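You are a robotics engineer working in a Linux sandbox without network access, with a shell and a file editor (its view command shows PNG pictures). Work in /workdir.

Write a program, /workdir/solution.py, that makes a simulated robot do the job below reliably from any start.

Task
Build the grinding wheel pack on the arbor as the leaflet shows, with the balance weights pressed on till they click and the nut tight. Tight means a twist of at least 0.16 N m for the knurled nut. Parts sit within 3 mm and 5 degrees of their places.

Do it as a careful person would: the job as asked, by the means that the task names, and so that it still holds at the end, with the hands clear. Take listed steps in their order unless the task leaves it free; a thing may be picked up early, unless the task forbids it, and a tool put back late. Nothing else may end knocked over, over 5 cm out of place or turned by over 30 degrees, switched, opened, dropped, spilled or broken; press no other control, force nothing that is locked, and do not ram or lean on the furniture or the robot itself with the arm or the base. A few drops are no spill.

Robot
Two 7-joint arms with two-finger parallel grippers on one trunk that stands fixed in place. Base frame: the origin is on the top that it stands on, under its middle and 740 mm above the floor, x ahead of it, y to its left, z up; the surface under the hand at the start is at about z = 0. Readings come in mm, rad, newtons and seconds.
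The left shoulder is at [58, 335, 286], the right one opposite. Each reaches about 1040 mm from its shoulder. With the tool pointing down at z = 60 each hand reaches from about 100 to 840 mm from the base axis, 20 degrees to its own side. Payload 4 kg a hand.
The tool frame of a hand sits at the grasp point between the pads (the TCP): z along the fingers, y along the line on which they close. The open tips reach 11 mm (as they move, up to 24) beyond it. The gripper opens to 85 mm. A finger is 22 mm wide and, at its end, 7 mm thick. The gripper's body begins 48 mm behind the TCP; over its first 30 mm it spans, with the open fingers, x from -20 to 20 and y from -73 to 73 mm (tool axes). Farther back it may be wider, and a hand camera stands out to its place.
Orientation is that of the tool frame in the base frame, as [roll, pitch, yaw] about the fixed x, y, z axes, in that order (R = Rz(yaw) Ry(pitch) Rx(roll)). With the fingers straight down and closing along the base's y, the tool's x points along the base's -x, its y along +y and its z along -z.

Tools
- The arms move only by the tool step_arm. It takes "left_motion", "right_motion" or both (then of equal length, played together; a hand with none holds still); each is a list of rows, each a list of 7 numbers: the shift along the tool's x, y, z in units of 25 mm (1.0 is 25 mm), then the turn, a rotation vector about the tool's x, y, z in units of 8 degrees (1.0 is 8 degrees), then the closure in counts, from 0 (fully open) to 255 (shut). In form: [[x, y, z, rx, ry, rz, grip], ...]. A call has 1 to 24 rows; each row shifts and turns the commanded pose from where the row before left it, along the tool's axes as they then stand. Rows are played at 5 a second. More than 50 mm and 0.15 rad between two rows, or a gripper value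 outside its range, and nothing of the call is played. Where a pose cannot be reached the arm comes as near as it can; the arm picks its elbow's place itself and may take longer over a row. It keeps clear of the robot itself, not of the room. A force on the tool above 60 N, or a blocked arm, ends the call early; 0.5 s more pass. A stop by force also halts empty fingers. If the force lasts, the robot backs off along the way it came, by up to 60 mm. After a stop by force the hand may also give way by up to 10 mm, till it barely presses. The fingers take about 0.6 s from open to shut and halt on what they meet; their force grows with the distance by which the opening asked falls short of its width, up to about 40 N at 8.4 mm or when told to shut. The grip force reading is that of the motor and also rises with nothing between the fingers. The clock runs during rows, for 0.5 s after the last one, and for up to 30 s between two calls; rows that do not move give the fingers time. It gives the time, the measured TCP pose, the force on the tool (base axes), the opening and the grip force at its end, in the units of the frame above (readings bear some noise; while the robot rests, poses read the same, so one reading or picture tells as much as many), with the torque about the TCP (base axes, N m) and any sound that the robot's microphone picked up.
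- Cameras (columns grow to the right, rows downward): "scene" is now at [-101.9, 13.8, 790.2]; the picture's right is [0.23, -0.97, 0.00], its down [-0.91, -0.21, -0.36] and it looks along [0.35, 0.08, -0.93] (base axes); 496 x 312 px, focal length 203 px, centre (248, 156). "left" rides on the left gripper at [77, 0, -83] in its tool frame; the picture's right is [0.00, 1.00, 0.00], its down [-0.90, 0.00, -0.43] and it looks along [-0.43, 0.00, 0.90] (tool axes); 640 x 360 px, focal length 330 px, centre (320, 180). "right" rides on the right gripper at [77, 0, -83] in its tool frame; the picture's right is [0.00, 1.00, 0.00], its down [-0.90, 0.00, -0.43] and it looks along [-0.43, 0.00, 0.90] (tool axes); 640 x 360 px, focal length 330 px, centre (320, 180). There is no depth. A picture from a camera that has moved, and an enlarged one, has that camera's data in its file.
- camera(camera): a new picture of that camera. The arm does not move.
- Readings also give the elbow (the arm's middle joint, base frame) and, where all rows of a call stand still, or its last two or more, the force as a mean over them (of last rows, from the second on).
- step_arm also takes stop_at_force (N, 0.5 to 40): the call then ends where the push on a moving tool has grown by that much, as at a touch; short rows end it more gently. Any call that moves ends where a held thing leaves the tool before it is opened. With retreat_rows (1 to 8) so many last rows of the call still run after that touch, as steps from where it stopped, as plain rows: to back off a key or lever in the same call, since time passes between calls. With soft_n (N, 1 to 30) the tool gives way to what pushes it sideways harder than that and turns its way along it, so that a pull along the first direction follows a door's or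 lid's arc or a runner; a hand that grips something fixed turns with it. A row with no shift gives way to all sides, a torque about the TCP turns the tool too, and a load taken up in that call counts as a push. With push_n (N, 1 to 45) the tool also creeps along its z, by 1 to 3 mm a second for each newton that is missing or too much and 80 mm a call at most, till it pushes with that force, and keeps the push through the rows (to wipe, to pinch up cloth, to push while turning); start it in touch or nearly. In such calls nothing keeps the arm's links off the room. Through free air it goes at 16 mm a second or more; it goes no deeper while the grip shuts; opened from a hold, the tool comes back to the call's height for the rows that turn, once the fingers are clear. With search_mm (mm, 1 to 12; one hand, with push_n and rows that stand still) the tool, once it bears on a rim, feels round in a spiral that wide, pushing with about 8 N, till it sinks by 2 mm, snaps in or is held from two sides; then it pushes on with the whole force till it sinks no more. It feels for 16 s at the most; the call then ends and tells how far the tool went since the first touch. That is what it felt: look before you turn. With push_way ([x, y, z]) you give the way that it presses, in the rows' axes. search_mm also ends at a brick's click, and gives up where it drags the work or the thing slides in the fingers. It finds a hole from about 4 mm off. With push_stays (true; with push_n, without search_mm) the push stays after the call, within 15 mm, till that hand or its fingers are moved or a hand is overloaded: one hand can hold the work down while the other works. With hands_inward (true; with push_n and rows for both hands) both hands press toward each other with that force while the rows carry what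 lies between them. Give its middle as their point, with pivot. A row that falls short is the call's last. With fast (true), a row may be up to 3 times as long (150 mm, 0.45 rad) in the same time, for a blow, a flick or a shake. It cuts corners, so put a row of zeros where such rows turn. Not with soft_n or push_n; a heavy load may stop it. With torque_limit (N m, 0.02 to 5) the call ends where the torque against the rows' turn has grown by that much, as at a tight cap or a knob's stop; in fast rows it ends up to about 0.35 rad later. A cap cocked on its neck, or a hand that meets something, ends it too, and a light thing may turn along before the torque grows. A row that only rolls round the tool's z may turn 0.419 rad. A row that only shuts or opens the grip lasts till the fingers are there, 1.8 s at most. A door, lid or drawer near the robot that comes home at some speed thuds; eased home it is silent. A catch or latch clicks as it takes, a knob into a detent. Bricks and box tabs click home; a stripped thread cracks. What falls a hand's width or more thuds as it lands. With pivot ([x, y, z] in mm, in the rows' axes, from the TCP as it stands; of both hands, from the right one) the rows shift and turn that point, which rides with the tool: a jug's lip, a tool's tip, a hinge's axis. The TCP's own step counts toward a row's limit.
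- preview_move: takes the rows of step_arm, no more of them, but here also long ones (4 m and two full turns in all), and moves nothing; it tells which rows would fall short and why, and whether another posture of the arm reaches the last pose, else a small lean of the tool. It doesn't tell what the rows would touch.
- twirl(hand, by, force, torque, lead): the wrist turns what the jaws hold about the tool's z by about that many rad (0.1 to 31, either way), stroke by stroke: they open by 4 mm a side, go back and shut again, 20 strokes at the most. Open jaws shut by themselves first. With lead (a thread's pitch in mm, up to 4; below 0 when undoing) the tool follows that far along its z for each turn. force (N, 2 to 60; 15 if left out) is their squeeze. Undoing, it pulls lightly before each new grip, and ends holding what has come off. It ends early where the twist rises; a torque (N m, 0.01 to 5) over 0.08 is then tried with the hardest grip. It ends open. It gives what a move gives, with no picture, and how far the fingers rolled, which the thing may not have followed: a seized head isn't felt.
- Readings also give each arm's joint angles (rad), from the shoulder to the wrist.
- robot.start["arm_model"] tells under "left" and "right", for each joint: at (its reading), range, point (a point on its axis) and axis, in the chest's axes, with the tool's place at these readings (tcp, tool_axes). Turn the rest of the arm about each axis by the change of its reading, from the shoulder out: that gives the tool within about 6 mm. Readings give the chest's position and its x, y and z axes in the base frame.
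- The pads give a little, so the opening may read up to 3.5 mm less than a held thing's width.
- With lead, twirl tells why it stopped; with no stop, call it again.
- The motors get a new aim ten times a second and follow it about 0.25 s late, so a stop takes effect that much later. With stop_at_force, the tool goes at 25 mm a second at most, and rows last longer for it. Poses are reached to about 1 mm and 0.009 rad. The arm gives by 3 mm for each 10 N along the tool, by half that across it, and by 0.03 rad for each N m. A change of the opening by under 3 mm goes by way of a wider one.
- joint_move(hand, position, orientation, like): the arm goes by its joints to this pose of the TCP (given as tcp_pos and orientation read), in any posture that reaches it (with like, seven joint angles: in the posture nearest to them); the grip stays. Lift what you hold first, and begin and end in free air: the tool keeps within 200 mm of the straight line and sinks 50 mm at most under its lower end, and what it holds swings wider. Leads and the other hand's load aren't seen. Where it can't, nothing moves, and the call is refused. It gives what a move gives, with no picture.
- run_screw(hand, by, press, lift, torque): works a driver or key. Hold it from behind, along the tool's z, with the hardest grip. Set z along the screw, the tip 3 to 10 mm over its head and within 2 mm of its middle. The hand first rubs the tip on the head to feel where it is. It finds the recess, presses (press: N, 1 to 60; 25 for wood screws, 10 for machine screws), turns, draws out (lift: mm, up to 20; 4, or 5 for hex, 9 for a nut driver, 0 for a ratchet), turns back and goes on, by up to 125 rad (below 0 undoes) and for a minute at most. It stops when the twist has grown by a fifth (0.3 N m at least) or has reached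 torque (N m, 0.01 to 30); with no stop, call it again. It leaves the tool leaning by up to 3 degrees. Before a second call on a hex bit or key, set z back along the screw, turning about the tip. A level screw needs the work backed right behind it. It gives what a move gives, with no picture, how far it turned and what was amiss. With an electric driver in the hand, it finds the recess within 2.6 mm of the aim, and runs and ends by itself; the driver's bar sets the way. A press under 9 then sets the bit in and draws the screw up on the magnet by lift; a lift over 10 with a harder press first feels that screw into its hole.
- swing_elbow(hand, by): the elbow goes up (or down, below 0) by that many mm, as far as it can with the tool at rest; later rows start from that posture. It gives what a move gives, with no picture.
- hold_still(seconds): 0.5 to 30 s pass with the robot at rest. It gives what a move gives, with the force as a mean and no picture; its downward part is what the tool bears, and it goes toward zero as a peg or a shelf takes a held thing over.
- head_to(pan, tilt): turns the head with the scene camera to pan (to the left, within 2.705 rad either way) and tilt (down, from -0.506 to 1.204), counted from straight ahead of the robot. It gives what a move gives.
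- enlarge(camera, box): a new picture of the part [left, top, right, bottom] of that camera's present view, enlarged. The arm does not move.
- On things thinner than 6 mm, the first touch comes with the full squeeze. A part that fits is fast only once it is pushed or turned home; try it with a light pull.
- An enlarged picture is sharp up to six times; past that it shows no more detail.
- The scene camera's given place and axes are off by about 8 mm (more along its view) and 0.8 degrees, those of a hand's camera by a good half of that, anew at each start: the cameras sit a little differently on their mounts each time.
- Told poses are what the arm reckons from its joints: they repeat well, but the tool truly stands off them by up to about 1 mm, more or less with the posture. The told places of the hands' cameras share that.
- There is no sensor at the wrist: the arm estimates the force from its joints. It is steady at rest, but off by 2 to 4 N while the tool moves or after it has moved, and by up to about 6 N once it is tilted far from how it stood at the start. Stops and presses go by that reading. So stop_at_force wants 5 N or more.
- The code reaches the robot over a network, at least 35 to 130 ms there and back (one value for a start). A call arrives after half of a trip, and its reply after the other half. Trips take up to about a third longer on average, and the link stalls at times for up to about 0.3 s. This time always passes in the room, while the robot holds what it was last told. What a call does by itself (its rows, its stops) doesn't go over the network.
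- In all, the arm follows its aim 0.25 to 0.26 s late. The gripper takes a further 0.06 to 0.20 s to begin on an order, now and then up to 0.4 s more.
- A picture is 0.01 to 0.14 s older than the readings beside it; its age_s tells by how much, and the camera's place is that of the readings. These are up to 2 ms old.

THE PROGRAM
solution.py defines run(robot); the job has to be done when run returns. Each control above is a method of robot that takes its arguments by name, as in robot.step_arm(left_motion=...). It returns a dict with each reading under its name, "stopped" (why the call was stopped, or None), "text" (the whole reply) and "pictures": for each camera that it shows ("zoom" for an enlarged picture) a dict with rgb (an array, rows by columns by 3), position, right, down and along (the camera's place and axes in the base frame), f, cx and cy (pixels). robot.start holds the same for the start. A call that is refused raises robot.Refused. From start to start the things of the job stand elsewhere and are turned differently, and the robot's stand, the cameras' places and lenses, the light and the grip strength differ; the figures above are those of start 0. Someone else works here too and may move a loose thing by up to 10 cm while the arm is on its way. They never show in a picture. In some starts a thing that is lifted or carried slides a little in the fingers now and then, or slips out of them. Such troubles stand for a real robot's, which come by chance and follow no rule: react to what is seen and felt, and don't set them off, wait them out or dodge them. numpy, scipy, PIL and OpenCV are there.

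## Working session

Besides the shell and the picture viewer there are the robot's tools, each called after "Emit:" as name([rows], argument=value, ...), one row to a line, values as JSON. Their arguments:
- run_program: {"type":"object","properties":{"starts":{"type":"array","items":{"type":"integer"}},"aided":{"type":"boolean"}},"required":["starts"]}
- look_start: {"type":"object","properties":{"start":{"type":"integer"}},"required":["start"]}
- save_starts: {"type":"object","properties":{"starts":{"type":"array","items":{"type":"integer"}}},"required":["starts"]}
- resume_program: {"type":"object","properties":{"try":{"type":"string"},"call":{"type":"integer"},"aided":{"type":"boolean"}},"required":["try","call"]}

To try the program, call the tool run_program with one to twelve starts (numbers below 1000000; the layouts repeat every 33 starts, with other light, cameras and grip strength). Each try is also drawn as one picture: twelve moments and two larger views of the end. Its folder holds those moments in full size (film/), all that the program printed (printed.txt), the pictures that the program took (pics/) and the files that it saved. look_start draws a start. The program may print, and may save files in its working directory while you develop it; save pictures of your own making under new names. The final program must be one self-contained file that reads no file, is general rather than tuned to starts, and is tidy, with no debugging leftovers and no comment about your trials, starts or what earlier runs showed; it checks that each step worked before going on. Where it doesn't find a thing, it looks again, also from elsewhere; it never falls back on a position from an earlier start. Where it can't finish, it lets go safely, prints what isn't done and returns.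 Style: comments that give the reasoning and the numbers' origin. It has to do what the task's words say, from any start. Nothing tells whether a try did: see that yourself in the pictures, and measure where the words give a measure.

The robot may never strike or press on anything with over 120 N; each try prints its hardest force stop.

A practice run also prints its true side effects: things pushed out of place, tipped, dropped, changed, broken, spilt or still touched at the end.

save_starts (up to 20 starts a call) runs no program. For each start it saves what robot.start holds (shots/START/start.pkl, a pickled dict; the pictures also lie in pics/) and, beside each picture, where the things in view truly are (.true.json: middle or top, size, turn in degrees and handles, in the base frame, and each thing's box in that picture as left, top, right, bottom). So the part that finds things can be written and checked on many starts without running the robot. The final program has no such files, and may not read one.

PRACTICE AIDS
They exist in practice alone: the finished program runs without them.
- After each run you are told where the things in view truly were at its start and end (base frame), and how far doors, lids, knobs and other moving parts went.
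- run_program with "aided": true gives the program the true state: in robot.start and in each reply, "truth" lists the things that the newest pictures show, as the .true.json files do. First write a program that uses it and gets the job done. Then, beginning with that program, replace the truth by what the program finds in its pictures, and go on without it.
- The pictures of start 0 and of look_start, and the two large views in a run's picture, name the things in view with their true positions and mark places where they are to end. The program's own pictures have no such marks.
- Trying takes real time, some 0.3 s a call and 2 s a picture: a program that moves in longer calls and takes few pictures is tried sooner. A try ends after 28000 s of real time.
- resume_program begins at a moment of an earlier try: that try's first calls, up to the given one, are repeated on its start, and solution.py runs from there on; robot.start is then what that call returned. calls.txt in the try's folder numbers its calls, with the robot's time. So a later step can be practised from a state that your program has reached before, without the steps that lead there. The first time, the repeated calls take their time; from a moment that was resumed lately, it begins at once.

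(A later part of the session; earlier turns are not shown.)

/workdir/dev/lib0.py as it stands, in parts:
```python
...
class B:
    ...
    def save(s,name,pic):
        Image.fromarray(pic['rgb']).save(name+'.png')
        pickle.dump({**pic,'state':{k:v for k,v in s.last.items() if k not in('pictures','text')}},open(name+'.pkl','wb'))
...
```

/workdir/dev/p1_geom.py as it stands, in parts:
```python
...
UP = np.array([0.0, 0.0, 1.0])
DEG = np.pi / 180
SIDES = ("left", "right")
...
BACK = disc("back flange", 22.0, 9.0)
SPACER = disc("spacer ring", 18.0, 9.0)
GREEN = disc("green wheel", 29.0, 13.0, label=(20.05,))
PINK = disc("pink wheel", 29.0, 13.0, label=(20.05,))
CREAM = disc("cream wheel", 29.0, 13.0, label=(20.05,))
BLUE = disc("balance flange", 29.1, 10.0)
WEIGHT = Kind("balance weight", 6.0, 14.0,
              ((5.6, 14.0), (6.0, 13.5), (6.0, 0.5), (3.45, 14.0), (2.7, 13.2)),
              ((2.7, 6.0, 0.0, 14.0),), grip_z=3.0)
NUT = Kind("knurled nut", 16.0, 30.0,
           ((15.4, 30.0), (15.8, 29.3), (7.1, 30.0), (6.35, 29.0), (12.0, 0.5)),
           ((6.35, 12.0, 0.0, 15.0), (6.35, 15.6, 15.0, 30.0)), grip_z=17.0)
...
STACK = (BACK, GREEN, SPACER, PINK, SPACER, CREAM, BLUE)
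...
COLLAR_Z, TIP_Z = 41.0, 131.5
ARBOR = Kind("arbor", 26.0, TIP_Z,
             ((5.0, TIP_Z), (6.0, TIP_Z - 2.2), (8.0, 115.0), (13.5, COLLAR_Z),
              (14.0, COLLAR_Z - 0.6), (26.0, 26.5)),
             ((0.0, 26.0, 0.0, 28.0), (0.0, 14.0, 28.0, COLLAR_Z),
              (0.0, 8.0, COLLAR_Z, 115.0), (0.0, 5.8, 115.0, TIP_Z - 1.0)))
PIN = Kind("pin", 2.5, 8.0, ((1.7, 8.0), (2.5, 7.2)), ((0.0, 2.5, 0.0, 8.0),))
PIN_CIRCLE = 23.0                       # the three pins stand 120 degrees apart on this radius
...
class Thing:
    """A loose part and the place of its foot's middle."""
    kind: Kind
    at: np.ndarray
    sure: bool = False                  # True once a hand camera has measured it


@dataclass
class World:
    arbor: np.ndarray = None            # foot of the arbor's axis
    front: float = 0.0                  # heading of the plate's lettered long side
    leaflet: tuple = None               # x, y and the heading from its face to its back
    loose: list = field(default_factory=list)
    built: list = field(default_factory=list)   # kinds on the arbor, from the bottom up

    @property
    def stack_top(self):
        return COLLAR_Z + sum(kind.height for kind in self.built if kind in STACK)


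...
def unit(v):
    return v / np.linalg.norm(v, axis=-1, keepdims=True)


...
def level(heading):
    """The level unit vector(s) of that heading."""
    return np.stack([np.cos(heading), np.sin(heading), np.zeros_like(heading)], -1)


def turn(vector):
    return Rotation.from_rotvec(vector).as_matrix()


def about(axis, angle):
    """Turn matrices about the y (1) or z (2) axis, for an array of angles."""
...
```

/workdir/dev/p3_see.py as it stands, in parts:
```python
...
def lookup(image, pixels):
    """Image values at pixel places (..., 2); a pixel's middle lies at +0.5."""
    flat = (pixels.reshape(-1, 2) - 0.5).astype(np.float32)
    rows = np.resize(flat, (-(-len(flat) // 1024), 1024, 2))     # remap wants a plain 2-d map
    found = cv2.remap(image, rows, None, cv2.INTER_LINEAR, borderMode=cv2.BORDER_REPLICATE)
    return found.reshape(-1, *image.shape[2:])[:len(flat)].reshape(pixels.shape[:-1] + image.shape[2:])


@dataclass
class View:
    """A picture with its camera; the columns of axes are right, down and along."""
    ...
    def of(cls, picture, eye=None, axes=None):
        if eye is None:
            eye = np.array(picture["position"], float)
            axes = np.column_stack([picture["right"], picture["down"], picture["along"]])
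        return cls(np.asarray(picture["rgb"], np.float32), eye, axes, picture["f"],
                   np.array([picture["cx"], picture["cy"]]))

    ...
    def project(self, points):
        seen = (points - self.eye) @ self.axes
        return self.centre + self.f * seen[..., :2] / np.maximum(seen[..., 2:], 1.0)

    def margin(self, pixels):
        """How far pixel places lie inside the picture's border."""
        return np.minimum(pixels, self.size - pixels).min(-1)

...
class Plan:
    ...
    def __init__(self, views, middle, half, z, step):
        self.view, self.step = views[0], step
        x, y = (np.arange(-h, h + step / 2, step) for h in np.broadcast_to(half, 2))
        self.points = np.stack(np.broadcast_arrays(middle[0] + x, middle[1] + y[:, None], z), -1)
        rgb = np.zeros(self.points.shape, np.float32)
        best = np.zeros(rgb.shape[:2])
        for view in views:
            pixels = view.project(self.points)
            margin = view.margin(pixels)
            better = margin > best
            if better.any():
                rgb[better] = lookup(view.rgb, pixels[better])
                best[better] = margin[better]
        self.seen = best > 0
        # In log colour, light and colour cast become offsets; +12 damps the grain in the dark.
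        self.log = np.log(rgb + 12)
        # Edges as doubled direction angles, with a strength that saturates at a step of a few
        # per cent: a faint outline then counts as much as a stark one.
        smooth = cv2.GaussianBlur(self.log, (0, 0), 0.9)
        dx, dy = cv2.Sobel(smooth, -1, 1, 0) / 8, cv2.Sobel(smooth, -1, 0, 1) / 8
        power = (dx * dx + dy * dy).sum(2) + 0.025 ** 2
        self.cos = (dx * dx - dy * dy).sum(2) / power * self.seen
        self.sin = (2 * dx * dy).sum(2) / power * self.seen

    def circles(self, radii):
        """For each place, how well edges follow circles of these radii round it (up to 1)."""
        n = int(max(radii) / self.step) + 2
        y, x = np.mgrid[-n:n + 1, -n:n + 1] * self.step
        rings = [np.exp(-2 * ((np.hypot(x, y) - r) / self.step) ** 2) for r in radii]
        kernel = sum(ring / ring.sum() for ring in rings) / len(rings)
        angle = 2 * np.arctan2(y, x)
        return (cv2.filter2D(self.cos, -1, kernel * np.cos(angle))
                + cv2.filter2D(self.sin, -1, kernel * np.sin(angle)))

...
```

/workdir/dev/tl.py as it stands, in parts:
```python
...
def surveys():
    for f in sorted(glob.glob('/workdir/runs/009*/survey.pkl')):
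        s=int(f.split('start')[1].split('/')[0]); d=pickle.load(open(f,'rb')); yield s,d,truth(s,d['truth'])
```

View /workdir/pics/m.png

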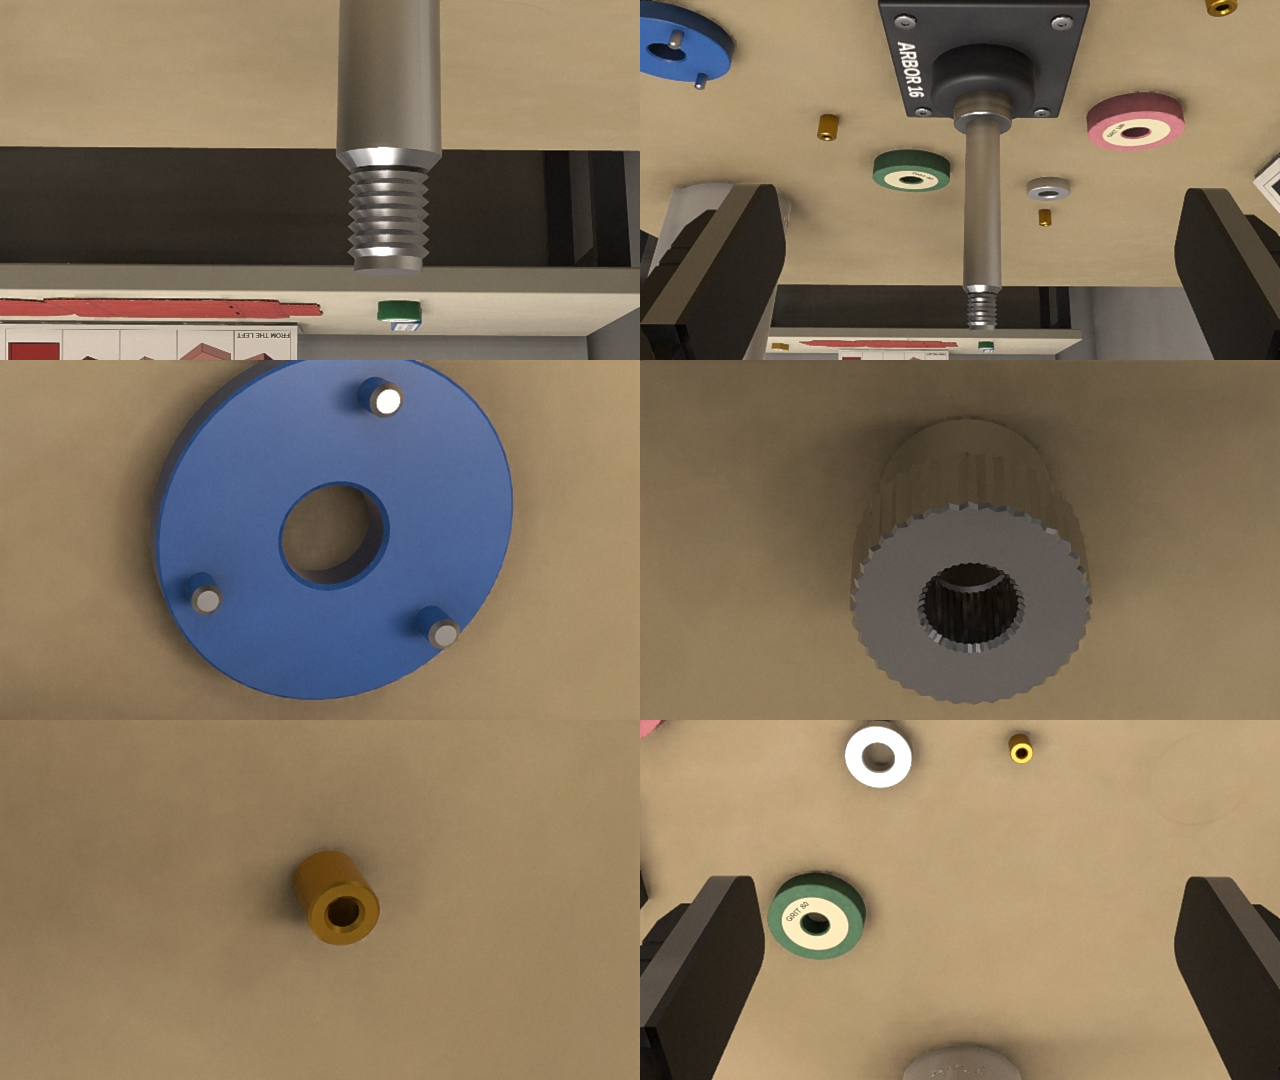

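```bash
cd /workdir; python3 - <<'E'
s=open('dev/p3_see.py').read()
old=s[s.index("        # In log colour, light"):s.index("    def circles(self")]
s=s.replace(old,"""        self.log = log_colour(rgb)
        self.cos, self.sin = edge_field(self.log) * self.seen

""")
s=s.replace('''@dataclass
class View:''','''def log_colour(rgb):
    """In log colour, light and colour cast become offsets; +12 damps the grain in the dark."""
    return np.log(rgb + 12)


def edge_field(log):
    """Edges as cosine and sine of their doubled direction.

    The strength saturates at a step of a few per cent: a faint outline then counts as
    much as a stark one.
    """
    smooth = cv2.GaussianBlur(log, (0, 0), 0.9)
    dx, dy = cv2.Sobel(smooth, -1, 1, 0) / 8, cv2.Sobel(smooth, -1, 0, 1) / 8
    power = (dx * dx + dy * dy).sum(2) + 0.025 ** 2
    return np.array([(dx * dx - dy * dy).sum(2), (2 * dx * dy).sum(2)]) / power


@dataclass
class View:''')
s+='''

def outline(pieces, eye, screens=()):
    """Points and tangents of those edges of (kind, offset) pieces that the eye sees."""
    points, tangents = [], []
    for kind, offset in pieces:
        for radius, z in kind.edges:
            angles = np.linspace(0, 2 * np.pi, int(np.clip(4 * radius, 24, 72)), endpoint=False)
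            points.append(offset + radius * level(angles) + z * UP)
            tangents.append(level(angles + np.pi / 2))
        x, y, _ = eye - offset
        for (_, radius, low, high), side in product(kind.solids, (-1, 1)):
            if np.hypot(x, y) > radius + 15:
                heights = np.arange(low + 1.5, high - 0.5, 1.5)[:, None]
                grazed = level(np.arctan2(y, x) + side * np.arccos(radius / np.hypot(x, y)))
                points.append(offset + radius * grazed + heights * UP)
                tangents.append(np.ones_like(heights) * UP)
    points, tangents = np.vstack(points), np.vstack(tangents)
    rays = eye - points
    flat, rise = rays[:, :2], np.where(abs(rays[:, 2]) < 1e-6, 1e-6, rays[:, 2])
    hidden, skin = np.zeros(len(points), bool), 0.2
    for kind, offset in [*pieces, *screens]:
        start = points - offset
        nearest = -(start[:, :2] * flat).sum(1) / (flat * flat).sum(1).clip(1e-6)
        for inner, outer, low, high in kind.solids:
            # The stretch of each ray that lies at the solid's height, and its radii there.
            enter, leave = np.sort((np.array([[low + skin], [high - skin]]) - start[:, 2]) / rise, 0).clip(0, 1)
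            radii = [np.linalg.norm(start[:, :2] + flat * t[:, None], axis=1)
                     for t in (nearest.clip(enter, leave), enter, leave)]
            hidden |= (leave > enter) & (radii[0] < outer - skin) & (np.maximum(*radii[1:]) > inner + skin)
    return points[~hidden], tangents[~hidden]


@dataclass
class Fit:
    at: np.ndarray
    axes: np.ndarray
    support: float      # share of the model's edges that the picture shows within a pixel


def best_shift(log, pixels, normals, reach, shrink):
    """The pixel shift that lays most model edges on like edges of the shrunken picture."""
    field = edge_field(cv2.resize(log, None, fx=1 / shrink, fy=1 / shrink, interpolation=cv2.INTER_AREA))
    n, (height, width) = int(reach / shrink) + 1, field.shape[1:]
    column, row = np.minimum(pixels // shrink, (width - 1, height - 1)).astype(int).T
    doubled, score = 2 * np.arctan2(normals[:, 1], normals[:, 0]), 0
    for plane, weights in zip(field, (np.cos(doubled), np.sin(doubled))):
        template = np.zeros(plane.shape, np.float32)
        np.add.at(template, (row, column), weights)
        score = score + cv2.matchTemplate(np.pad(plane, n), template, cv2.TM_CCORR)
    return (np.array(np.unravel_index(score.argmax(), score.shape))[::-1] - n) * float(shrink)


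def edge_offsets(log, pixels, normals, expected, width):
    """How far along its normal each model edge has an edge of the picture, and how surely."""
    steps = np.arange(-3 * width - 3, 3 * width + 3.1, 0.25)
    offsets = expected[:, None] + steps
    spots = pixels[:, None] + offsets[..., None] * normals[:, None]
    along = (normals[:, ::-1] * (1, -1))[:, None]
    profile = sum(lookup(log, spots + k * along) for k in (-2, -1, 0, 1, 2)) / 5
    slope = np.linalg.norm(ndimage.gaussian_filter1d(profile, 3.0, axis=1, order=1), axis=2) * 4
    crest = (slope > np.roll(slope, 1, 1)) & (slope >= np.roll(slope, -1, 1))
    weight = crest * slope ** 2 / (slope ** 2 + 0.035 ** 2) * np.exp(-0.5 * (steps / width) ** 2)
    total = weight.sum(1) + 1e-9
    return (weight * offsets).sum(1) / total, total / (total + 0.15)


def fit(view, model, at, axes, give, reach):
    """Moves a model till its edges lie on the picture's.

    model(eye) gives edge points and tangents in the model's own frame; give is how far
    it may well be shifted and turned along its axes, reach how far to search across.
    """
    log, give, change = log_colour(view.rgb), np.array(give, float), np.zeros(6)
    per_mm = view.f / np.linalg.norm(at + axes @ model((view.eye - at) @ axes)[0].mean(0) - view.eye)

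    def pose(change):
        return at + axes @ (change * give)[:3], axes @ turn((change * give)[3:])

    def draw(change, points):
        origin, rot = pose(change)
        return view.project(origin + points @ rot.T)

    shrink = max(1, round(0.4 * per_mm))
    for stage, width in enumerate((2.0 * shrink, 1.5 * shrink, shrink, 0.7 * shrink + 0.3, 1.0, 0.8, 0.8)):
        origin, rot = pose(change)
        points, tangents = model((view.eye - origin) @ rot)
        inside = view.margin(draw(change, points)) > 3
        if inside.sum() < 20:
            return Fit(at, axes, 0.0)
        points, tangents = points[inside], tangents[inside]
        pixels = draw(change, points)
        normals = unit(draw(change, points + 0.01 * tangents) - pixels)[:, ::-1] * (1, -1)
        slopes = np.stack([((draw(change + 1e-3 * e, points) - pixels) * normals).sum(1) / 1e-3
                           for e in np.eye(6)], 1)
        expected = np.zeros(len(points))
        if stage == 0:
            expected = normals @ best_shift(log, pixels, normals, reach * per_mm, shrink)
        offsets, sure = edge_offsets(log, pixels, normals, expected, width)
        # Neighbouring points share their errors, so each counts as if twice as unsure.
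        weighted = slopes.T * sure / (2 * width) ** 2
        change = change + np.linalg.solve(weighted @ slopes + np.eye(6), weighted @ offsets - change)
    return Fit(*pose(change), float(np.mean((sure > 0.6) & (abs(offsets) < 1.0))))
'''
open('dev/p3_see.py','w').write(s)
s=open('dev/p1_geom.py').read()
s=s.replace('''    sure: bool = False                  # True once a hand camera has measured it
''','''    sure: bool = False                  # True once a hand camera has measured it

    @property
    def reach(self):
        return self.kind.radius

    @property
    def top(self):
        return self.kind.height
''')
s=s.replace('''    front: float = 0.0 ''','''    arbor_sure: bool = False            # True once a hand camera has measured it
    front: float = 0.0 ''')
s=s.replace('''    built: list = field(default_factory=list)   # kinds on the arbor, from the bottom up

    @property
    def stack_top(self):
        return COLLAR_Z + sum(kind.height for kind in self.built if kind in STACK)
''','''    built: list = field(default_factory=list)   # discs on the arbor, from the bottom up
    pin_angle: float = None             # heading of pin 0, once the balance flange is on
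    weighted: list = field(default_factory=list)    # numbers of the pins that bear a weight

    @property
    def stack_top(self):
        return COLLAR_Z + sum(kind.height for kind in self.built)

    def pin(self, number):
        """The foot of a pin, from the arbor's foot."""
        return PIN_CIRCLE * level(self.pin_angle + number * 120 * DEG) + self.stack_top * UP

    def pack(self):
        """The arbor and what is on it, as (kind, offset from the arbor's foot) pieces."""
        feet = COLLAR_Z + np.cumsum([0] + [kind.height for kind in self.built])
        pieces = [(ARBOR, np.zeros(3))] + [(kind, z * UP) for kind, z in zip(self.built, feet)]
        if BLUE in self.built:
            pieces += [(WEIGHT if n in self.weighted else PIN, self.pin(n)) for n in range(3)]
        return pieces
''')
open('dev/p1_geom.py','w').write(s)
E
cat > dev/p4_find.py <<'E'


# ---------------------------------------------------------------------------------------
# Finding things
# ---------------------------------------------------------------------------------------

CAMERA_EYE = np.array([77.0, 0.0, -84.0])       # the hand camera's usual place on the tool
CAMERA_AXES = about(1, -25.45 * DEG) @ about(2, 90 * DEG)


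def finger_outline(gap):
    """The fingers' outline as their own camera sees it, in the tool frame.

    A pad is 21.9 mm wide and 7.2 mm thick, with corners rounded by 5.3 mm.
    """
    half, corner, thick, tip = 10.94, 5.32, 7.23, 10.25
    points, tangents = [], []
    for side in (-1, 1):
        y, x0, z0 = side * gap / 2, half - corner, tip - corner
        rows = ([((x, y, tip), (1, 0, 0)) for x in np.linspace(-x0, x0, 12)]
                + [((-half, y, z), (0, 0, 1)) for z in np.linspace(z0 - 1, tip - 28, 20)]
                + [((-x0 - corner * np.sin(a), y, z0 + corner * np.cos(a)), (np.cos(a), 0, np.sin(a)))
                   for a in np.linspace(0.2, 1.4, 8)]
                + [((x0 + corner * 0.82, y + side * d, z0 + corner * 0.57), (0, 1, 0))
                   for d in np.linspace(1, thick - 1, 14)]
                + [((half, y + side * thick, z), (0, 0, 1)) for z in np.linspace(z0 - 1, tip - 11, 6)])
        points += [row[0] for row in rows]
        tangents += [row[1] for row in rows]
    return np.array(points), np.array(tangents, float)


def fit_mount(picture, gap):
    """The camera's true place on the tool, from where the open fingers show in its picture."""
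    points, tangents = finger_outline(gap)
    model = ((points - CAMERA_EYE) @ CAMERA_AXES, tangents @ CAMERA_AXES)
    view = View.of(picture, np.zeros(3), np.eye(3))
    # The mount is off by about 2.5 mm and 0.0045 rad each way; the search starts at several depths.
    best = max((fit(view, lambda eye: model, depth * UP, np.eye(3), [3.0] * 3 + [0.0045] * 3, 9.0)
                for depth in (-5.0, -2.5, 0.0, 2.5, 5.0)), key=lambda found: found.support)
    axes = CAMERA_AXES @ best.axes.T
    return Fit(CAMERA_EYE - axes @ best.at, axes, best.support)
E
cat >> dev/tl.py <<'E'
def overlay(view,pts,name=None,col=(255,0,255)):
    im=cv2.resize(view.rgb.astype(np.uint8),None,fx=2,fy=2,interpolation=cv2.INTER_CUBIC)
    for u,v in view.project(pts)*2-.5:
        if abs(u)<1e4 and abs(v)<1e4: cv2.circle(im,(int(u*16),int(v*16)),16,col,-1,cv2.LINE_AA,4)
    if name: Image.fromarray(im).save(name)
    return im
def L(d,n): return pickle.load(open(f'/workdir/runs/{d}/{n}.pkl','rb'))
E
cat > dev/t14.py <<'E'
from tl import *
import time
print(CAMERA_AXES)
for s in range(33):
    st=pickle.load(open(f'../shots/{s}/start.pkl','rb'))
    for h in SIDES:
        t=time.time(); f=fit_mount(st['pictures'][h],st[h+'_finger_gap'])
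        print(s,h[0],f.at-CAMERA_EYE,round(f.support,2),end=' | ')
    print(round(time.time()-t,2))
for s,d,_ in surveys():
    st=pickle.load(open(f'../shots/{s}/start.pkl','rb'))
    for h in SIDES:
        f=fit_mount(d[h]['wide'],85.2); g=fit_mount(st['pictures'][h],85.2); print(s,h[0],f.at-CAMERA_EYE,round(f.support,2),f.at-g.at,end=' | ')
    print()
E
cd dev; python3 t14.py
```

```text
[[ 0.   -0.9  -0.43]
 [ 1.    0.    0.  ]
 [ 0.   -0.43  0.9 ]]
0 l [ 0.28 -0.02 -0.21] 0.92 | 0 r [-4.27 -1.76  4.51] 0.9 | 0.21
1 l [ 1.78  1.4  -1.14] 0.66 | 1 r [-0.65  0.73 -1.65] 0.92 | 0.21
2 l [ 3.04 -0.02  1.93] 0.92 | 2 r [-1.56 -3.41  6.48] 0.94 | 0.2
3 l [ 3.35 -0.8  -1.58] 0.93 | 3 r [-0.53 -0.54  1.36] 0.94 | 0.2
4 l [1.42 3.09 1.62] 0.68 | 4 r [-2.06  0.38 -2.97] 0.97 | 0.19
5 l [ 5.47  0.23 -6.  ] 0.92 | 5 r [-2.64  2.79 -8.54] 0.9 | 0.19
6 l [0.5  1.84 7.19] 0.92 | 6 r [-0.15 -2.45  3.18] 0.99 | 0.19
7 l [-5.92  0.65  4.21] 0.97 | 7 r [ 1.11  0.4  -0.67] 0.93 | 0.19
8 l [ 0.08 -0.08  0.68] 0.98 | 8 r [ 3.68 -2.07  3.73] 0.92 | 0.21
9 l [-4.81 -1.01 -1.66] 0.65 | 9 r [-0.06 -1.22 -2.6 ] 0.92 | 0.22
10 l [2.71 4.3  3.66] 0.72 | 10 r [ 3.15  1.9  -3.11] 0.94 | 0.2
11 l [-1.25  2.74  5.06] 0.91 | 11 r [-8.23 -2.59  3.14] 0.9 | 0.2
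12 l [ 2.18  2.63 -4.17] 0.92 | 12 r [ 4.41 -0.8   4.64] 0.94 | 0.18
13 l [ 4.37  0.36 -6.47] 0.93 | 13 r [-3.8  -1.37  5.03] 0.92 | 0.2
14 l [-1.43  1.61  1.35] 0.94 | 14 r [ 3.73 -0.24 -5.8 ] 0.9 | 0.19
15 l [-0.94  1.07 -1.51] 0.91 | 15 r [ 3.52  3.06 -4.66] 0.97 | 0.2
16 l [-1.99 -0.04  7.36] 0.93 | 16 r [ 4.06 -4.6  -5.08] 0.92 | 0.19
17 l [-0.4   0.43 -0.9 ] 0.93 | 17 r [-2.98  3.7   6.78] 0.96 | 0.2
18 l [-5.68  0.17  2.56] 0.93 | 18 r [-0.12 -0.31 -3.84] 0.99 | 0.2
19 l [ 3.9  -0.51 -4.72] 0.95 | 19 r [ 0.49  4.26 -0.68] 0.9 | 0.21
20 l [ 1.82 -1.63 -3.35] 0.93 | 20 r [-3.61  0.39 -1.16] 0.95 | 0.19
21 l [-3.63 -5.16  5.04] 0.6 | 21 r [-4.02 -2.08  1.1 ] 0.94 | 0.21
22 l [-0.6  -0.7  -2.31] 0.9 | 22 r [2.32 2.15 6.06] 0.91 | 0.19
23 l [-5.03 -4.33  5.41] 0.92 | 23 r [-6.76  0.48  4.33] 0.93 | 0.2
24 l [ 2.19 -6.43  4.35] 0.59 | 24 r [-3.78  3.21  6.77] 0.91 | 0.18
25 l [ 1.58  2.83 -4.1 ] 0.93 | 25 r [-2.56  0.76  2.06] 0.92 | 0.18
26 l [-0.65 -0.97 -7.46] 0.95 | 26 r [-0.74 -0.2   4.52] 0.92 | 0.19
27 l [-2.13  1.8  -1.16] 0.93 | 27 r [ 0.44  1.96 -2.17] 0.72 | 0.2
28 l [-0.58  6.14  4.51] 0.9 | 28 r [-0.63 -4.79  0.72] 0.91 | 0.19
29 l [-0.89  2.61  5.12] 0.65 | 29 r [ 0.67  1.78 -3.93] 0.91 | 0.19
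30 l [1.69 5.1  1.38] 0.91 | 30 r [-3.28 -1.52  0.03] 0.93 | 0.19
31 l [-1.42 -5.32  1.08] 0.93 | 31 r [ 2.   -0.46 -0.32] 0.98 | 0.2
32 l [ 3.14  2.1  -1.38] 0.96 | 32 r [-2.21 -2.2   3.62] 0.94 | 0.19
1 l [-3.2  -3.08  5.79] 0.62 [-4.98 -4.48  6.93] | 1 r [-0.54  0.75 -1.81] 0.91 [ 0.11  0.02 -0.16] | 
10 l [-0.04  0.8   7.01] 0.66 [-2.68 -3.51  3.28] | 10 r [ 3.05  1.84 -3.  ] 0.96 [-0.   -0.04 -0.03] | 
13 l [ 4.4   0.35 -6.5 ] 0.94 [ 0.03 -0.01 -0.03] | 13 r [-3.84 -1.41  5.01] 0.92 [-0.03 -0.05 -0.02] | 
14 l [-1.34  1.67  1.35] 0.93 [0.   0.05 0.13] | 14 r [ 3.88 -0.27 -5.81] 0.92 [ 0.05 -0.02  0.1 ] | 
15 l [-0.9   0.95 -1.71] 0.87 [-0.04 -0.13 -0.04] | 15 r [ 3.43  3.   -4.62] 0.99 [-0.18 -0.07  0.14] | 
20 l [ 1.98 -1.57 -3.53] 0.88 [ 0.16  0.06 -0.18] | 20 r [-3.51  0.5  -1.14] 0.93 [0.09 0.11 0.02] | 
25 l [ 2.41  2.45 -5.12] 0.97 [ 0.08 -0.05 -0.01] | 25 r [-2.67  0.66  2.41] 0.9 [-0.02 -0.1   0.24] | 
4 l [-1.15  1.44  5.47] 0.63 [-2.65 -1.65  3.96] | 4 r [-2.14  0.35 -2.7 ] 0.98 [-0.16 -0.03  0.36] | 
5 l [ 5.4   0.3  -5.82] 0.98 [-0.07  0.07  0.18] | 5 r [-2.63  2.79 -8.41] 0.92 [0.01 0.01 0.13] | 
8 l [ 0.13 -0.1   0.6 ] 0.96 [ 0.12 -0.1  -0.21] | 8 r [ 3.71 -1.99  3.64] 0.92 [-0.06  0.08  0.02] | 
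```

```bash
cd /workdir/dev; cat > t15.py <<'E'
from tl import *
ims=[]
for s,h in ((1,'left'),(4,'left'),(24,'left'),(27,'right')):
    st=pickle.load(open(f'../shots/{s}/start.pkl','rb'))
    f=fit_mount(st['pictures'][h],st[h+'_finger_gap']); print(st[h+'_finger_gap'],st['pictures'][h]['f'],st['pictures'][h]['cx'])
    ims.append(overlay(View.of(st['pictures'][h],f.at,f.axes),finger_outline(85.2)[0])[260:])
Image.fromarray(np.vstack(ims)).save('../pics/m.png')
E
python3 t15.py
```

```text
85.2 329.9 320.0
85.1 329.9 320.0
85.2 329.9 320.0
85.1 329.9 320.0
```

View /workdir/pics/m.png

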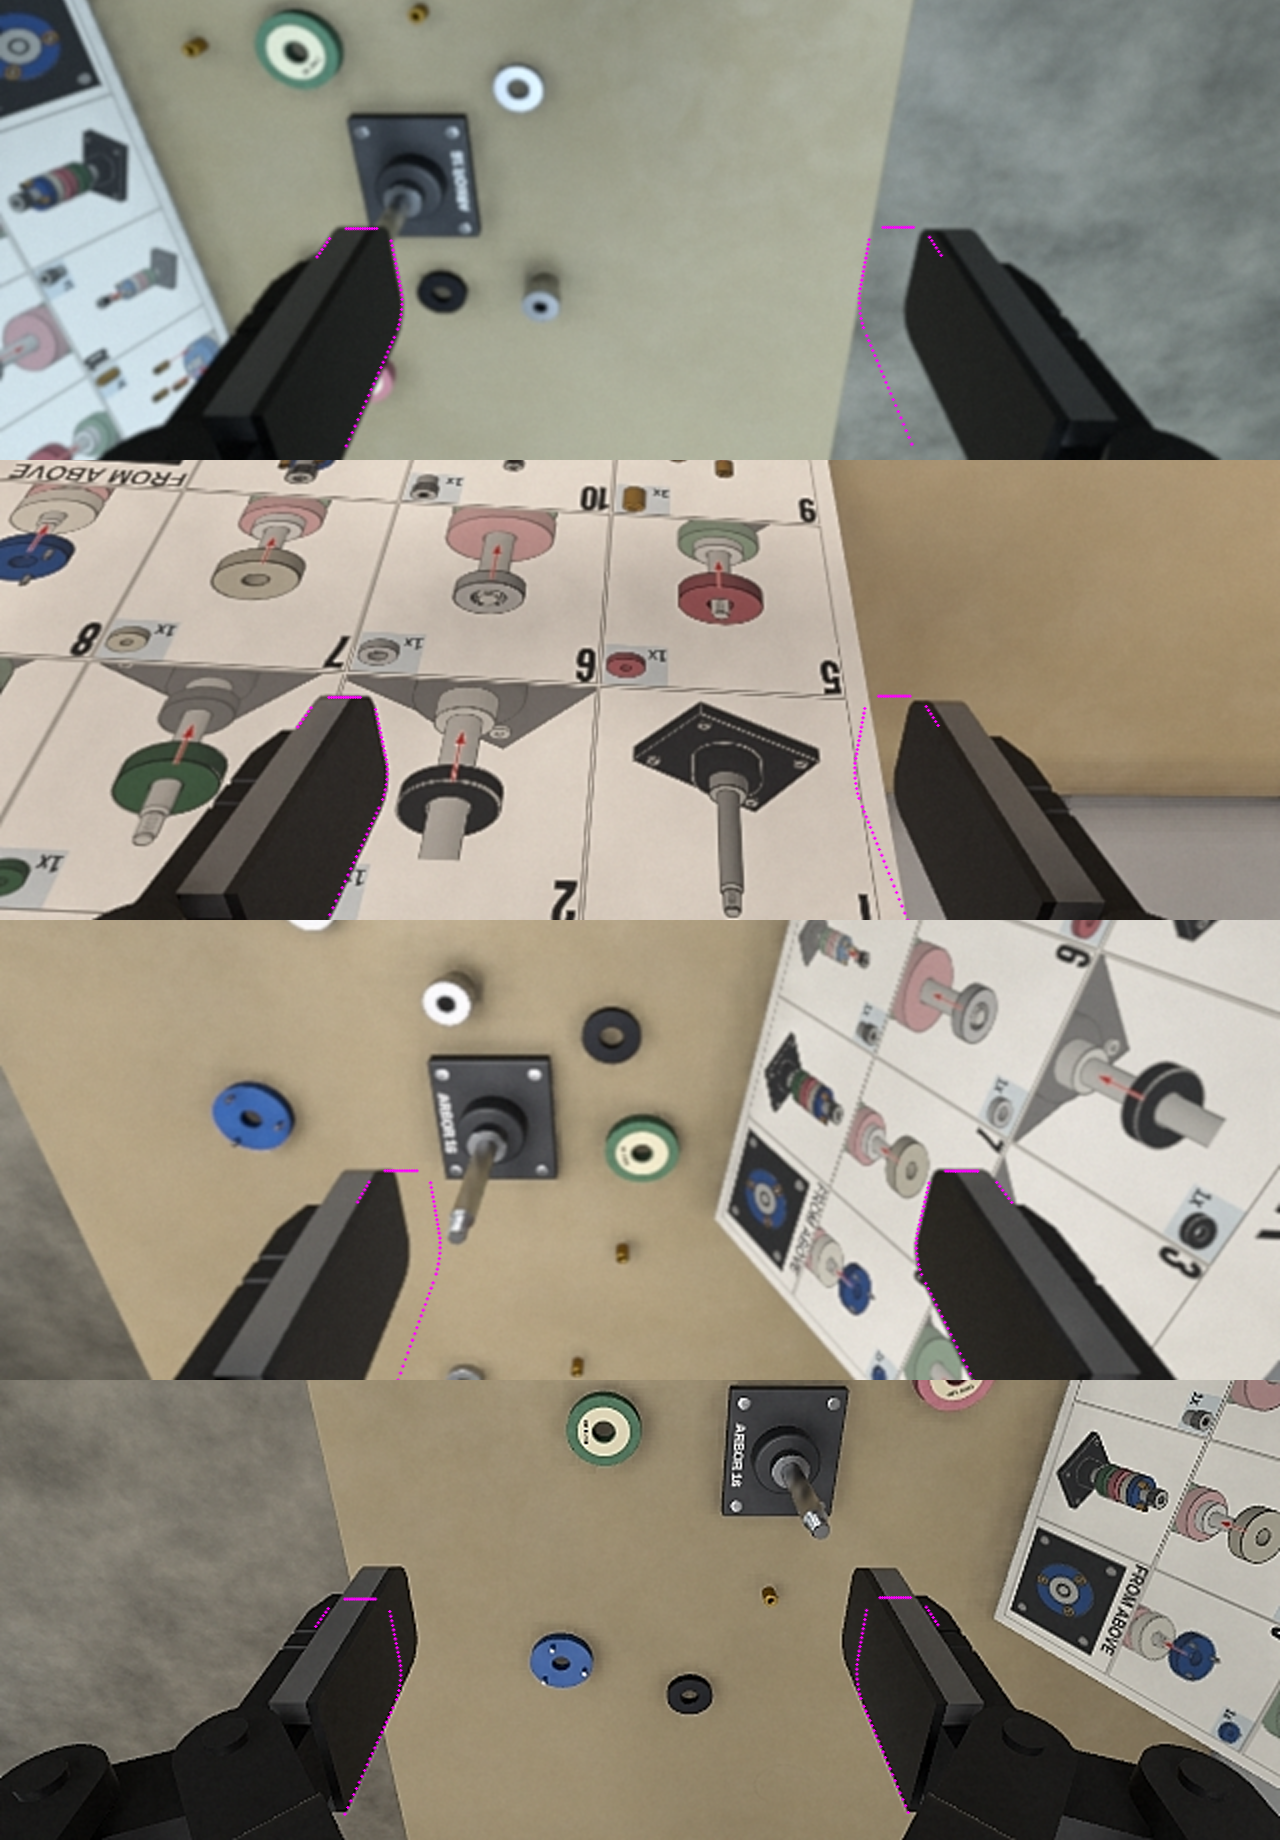

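```bash
cd /workdir/dev; python3 - <<'E'
s=open('p4_find.py').read()
s=s.replace('''    # The mount is off by about 2.5 mm and 0.0045 rad each way; the search starts at several depths.
    best = max((fit(view, lambda eye: model, depth * UP, np.eye(3), [3.0] * 3 + [0.0045] * 3, 9.0)
                for depth in (-5.0, -2.5, 0.0, 2.5, 5.0)), key=lambda found: found.support)''','''    # The data sheet's errors, 5 mm and 0.45 degrees, are larger along the view: try many depths.
    best = max((fit(view, lambda eye: model, depth * UP, np.eye(3), [3, 3, 6] + [0.0045] * 3, 12.0)
                for depth in np.arange(-21.0, 22.0, 3.0)), key=lambda found: found.support)''')
open('p4_find.py','w').write(s)
E
python3 t14.py
cat > t16.py <<'E'
from tl import *
import time
ims=[]
def V(d,n,m):
    p=L(d,n); st=p['state']; R=Rotation.from_euler('xyz',st['right_orientation']).as_matrix()
    return View.of(p,st['right_tcp_pos']+R@m.at,R@m.axes)
st=pickle.load(open(f'../shots/0/start.pkl','rb')); m=fit_mount(st['pictures']['right'],85.2)
for n,k,at in (('a_green',GREEN,(227,-240,0)),('a_pink',PINK,(374,-151,0)),('a_cream',CREAM,(252,37,0)),('a_w',WEIGHT,(379,-24,0)),('b_blue',BLUE,(126,-67,0)),('c_nut',NUT,(334,207,0)),('c_sp',SPACER,(300,132,0)),('d_bf',BACK,(197,364,0)),('a_arb',ARBOR,(252,-78,0)),('e_arb',ARBOR,(252,-78,0))):
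    p=L('005_start0',n); 
    v=V('005_start0',n,m)
    if np.linalg.norm(v.eye-p['position'])>20: v=View.of(p)
    model=lambda eye:outline([(k,np.zeros(3))],eye)
    t=time.time(); f=fit(v,model,np.array(at,float),np.eye(3),[8,8,2,.003,.003,1e-6],15); print(n,f.at,f.support,time.time()-t)
    ims.append(cv2.resize(overlay(v,f.at+model((v.eye-f.at)@f.axes)[0]@f.axes.T),None,fx=.6,fy=.6,interpolation=cv2.INTER_AREA))
Image.fromarray(np.vstack([np.hstack(ims[i:i+2]) for i in range(0,10,2)])).save('../pics/m.png')
E
python3 t16.py
```

```text
[[ 0.   -0.9  -0.43]
 [ 1.    0.    0.  ]
 [ 0.   -0.43  0.9 ]]
0 l [ 0.28 -0.02 -0.22] 0.92 | 0 r [-4.26 -1.78  4.52] 0.9 | 0.58
1 l [-5.15 -2.05  8.27] 0.94 | 1 r [-0.66  0.72 -1.66] 0.92 | 0.59
2 l [ 3.04 -0.03  1.93] 0.92 | 2 r [-1.54 -3.41  6.51] 0.94 | 0.6
3 l [ 3.34 -0.8  -1.61] 0.93 | 3 r [-0.53 -0.55  1.36] 0.94 | 0.63
4 l [-4.18 -0.08  9.5 ] 0.91 | 4 r [-2.06  0.38 -3.01] 0.97 | 0.59
5 l [ 5.46  0.23 -6.03] 0.93 | 5 r [-2.65  2.82 -8.56] 0.9 | 0.61
6 l [0.48 1.84 7.25] 0.94 | 6 r [-0.13 -2.44  3.12] 0.99 | 0.55
7 l [-5.91  0.68  4.23] 0.97 | 7 r [ 1.11  0.39 -0.68] 0.93 | 0.6
8 l [-0.12 -0.01  1.01] 0.98 | 8 r [ 3.67 -2.08  3.73] 0.92 | 0.6
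9 l [  0.9    1.67 -10.18] 0.97 | 9 r [-0.08 -1.21 -2.59] 0.92 | 0.63
10 l [-2.04  1.79  9.45] 0.88 | 10 r [ 3.17  1.88 -3.15] 0.94 | 0.57
11 l [-1.25  2.74  5.07] 0.91 | 11 r [-8.24 -2.61  3.17] 0.9 | 0.63
12 l [ 2.17  2.61 -4.16] 0.91 | 12 r [ 4.42 -0.79  4.6 ] 0.94 | 0.57
13 l [ 4.35  0.37 -6.48] 0.93 | 13 r [-3.8  -1.37  5.06] 0.92 | 0.58
14 l [-1.42  1.61  1.33] 0.94 | 14 r [ 3.72 -0.25 -5.81] 0.91 | 0.56
15 l [-0.96  1.07 -1.55] 0.91 | 15 r [ 3.28  2.99 -4.38] 0.97 | 0.62
16 l [-1.99 -0.04  7.41] 0.94 | 16 r [ 4.05 -4.61 -5.07] 0.93 | 0.6
17 l [-0.4   0.44 -0.9 ] 0.93 | 17 r [-2.99  3.71  6.82] 0.96 | 0.64
18 l [-5.68  0.17  2.55] 0.93 | 18 r [-0.09 -0.31 -3.85] 0.99 | 0.6
19 l [ 3.9  -0.52 -4.76] 0.96 | 19 r [ 0.49  4.26 -0.69] 0.9 | 0.6
20 l [ 1.81 -1.63 -3.36] 0.93 | 20 r [-3.62  0.39 -1.15] 0.95 | 0.55
21 l [-6.32 -3.72  8.54] 0.99 | 21 r [-4.02 -2.07  1.09] 0.94 | 0.6
22 l [-0.6  -0.7  -2.34] 0.9 | 22 r [2.32 2.16 6.06] 0.91 | 0.61
23 l [-5.03 -4.35  5.44] 0.92 | 23 r [-6.79  0.57  4.35] 0.93 | 0.66
24 l [-2.64 -3.77 10.27] 0.91 | 24 r [-3.77  3.19  6.77] 0.91 | 0.6
25 l [ 2.51  2.48 -5.34] 0.92 | 25 r [-2.56  0.77  2.05] 0.92 | 0.62
26 l [-0.63 -0.97 -7.56] 0.95 | 26 r [-0.74 -0.22  4.54] 0.92 | 0.58
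27 l [-2.13  1.81 -1.19] 0.93 | 27 r [  0.09   2.05 -11.13] 0.97 | 0.59
28 l [-0.57  6.13  4.5 ] 0.9 | 28 r [-0.63 -4.79  0.71] 0.91 | 0.57
29 l [-5.66  0.13 11.11] 0.91 | 29 r [ 0.68  1.78 -3.96] 0.91 | 0.61
30 l [1.72 5.11 1.32] 0.91 | 30 r [-3.29 -1.52  0.03] 0.93 | 0.61
31 l [-1.41 -5.33  1.07] 0.93 | 31 r [ 1.99 -0.46 -0.32] 0.98 | 0.68
32 l [ 2.93  2.15 -0.97] 0.96 | 32 r [-2.23 -2.2   3.62] 0.94 | 0.6
1 l [-5.11 -2.14  8.12] 0.89 [ 0.04 -0.08 -0.14] | 1 r [-0.54  0.75 -1.81] 0.91 [ 0.12  0.03 -0.15] | 
10 l [-2.    1.73  9.36] 0.85 [ 0.12 -0.06 -0.21] | 10 r [ 3.05  1.84 -3.  ] 0.96 [-0.01 -0.02  0.  ] | 
13 l [ 4.4   0.35 -6.54] 0.94 [ 0.05 -0.02 -0.05] | 13 r [-3.82 -1.36  5.07] 0.91 [-0.02  0.01  0.02] | 
14 l [-1.35  1.67  1.31] 0.93 [-0.01  0.05  0.1 ] | 14 r [ 3.87 -0.27 -5.83] 0.92 [ 0.04 -0.02  0.11] | 
15 l [-0.9   0.95 -1.72] 0.87 [-0.05 -0.13 -0.04] | 15 r [ 3.12  2.88 -4.22] 0.99 [-0.19 -0.1   0.21] | 
20 l [ 1.97 -1.57 -3.58] 0.88 [ 0.16  0.06 -0.22] | 20 r [-3.52  0.49 -1.16] 0.93 [ 0.09  0.1  -0.01] | 
25 l [ 2.4   2.47 -5.16] 0.97 [-0.02 -0.01  0.09] | 25 r [-2.67  0.67  2.41] 0.9 [-0.02 -0.09  0.25] | 
4 l [-4.05  0.05  9.52] 0.92 [0.04 0.13 0.12] | 4 r [-2.11  0.36 -2.77] 0.98 [-0.13 -0.01  0.35] | 
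5 l [ 5.39  0.3  -5.85] 0.98 [-0.07  0.06  0.18] | 5 r [-2.64  2.79 -8.42] 0.92 [ 0.01 -0.03  0.14] | 
8 l [ 0.13 -0.09  0.6 ] 0.97 [-0.03  0.    0.02] | 8 r [ 3.7  -1.98  3.64] 0.92 [-0.06  0.09  0.02] | 
a_green [ 226.01 -240.93    0.08] 0.975609756097561 0.03790402412414551
a_pink [ 373.72 -152.63    0.32] 0.8333333333333334 0.04221296310424805
a_cream [252.23  35.65   0.09] 0.9567099567099567 0.03953719139099121
a_w [379.74 -24.99  -2.08] 0.9152542372881356 0.02638554573059082
b_blue [126.8  -68.45   0.07] 0.986784140969163 0.04117941856384277
c_nut [333.99 207.75   0.73] 0.46634615384615385 0.03211236000061035
c_sp [300.18 132.82  -0.43] 0.9637096774193549 0.03658556938171387
d_bf [198.12 365.41   0.08] 0.9853479853479854 0.04210329055786133
a_arb [262.55 -82.16   3.1 ] 0.1497326203208556 0.03315472602844238
e_arb [264.33 -82.14   2.5 ] 0.45294117647058824 0.07465171813964844
```

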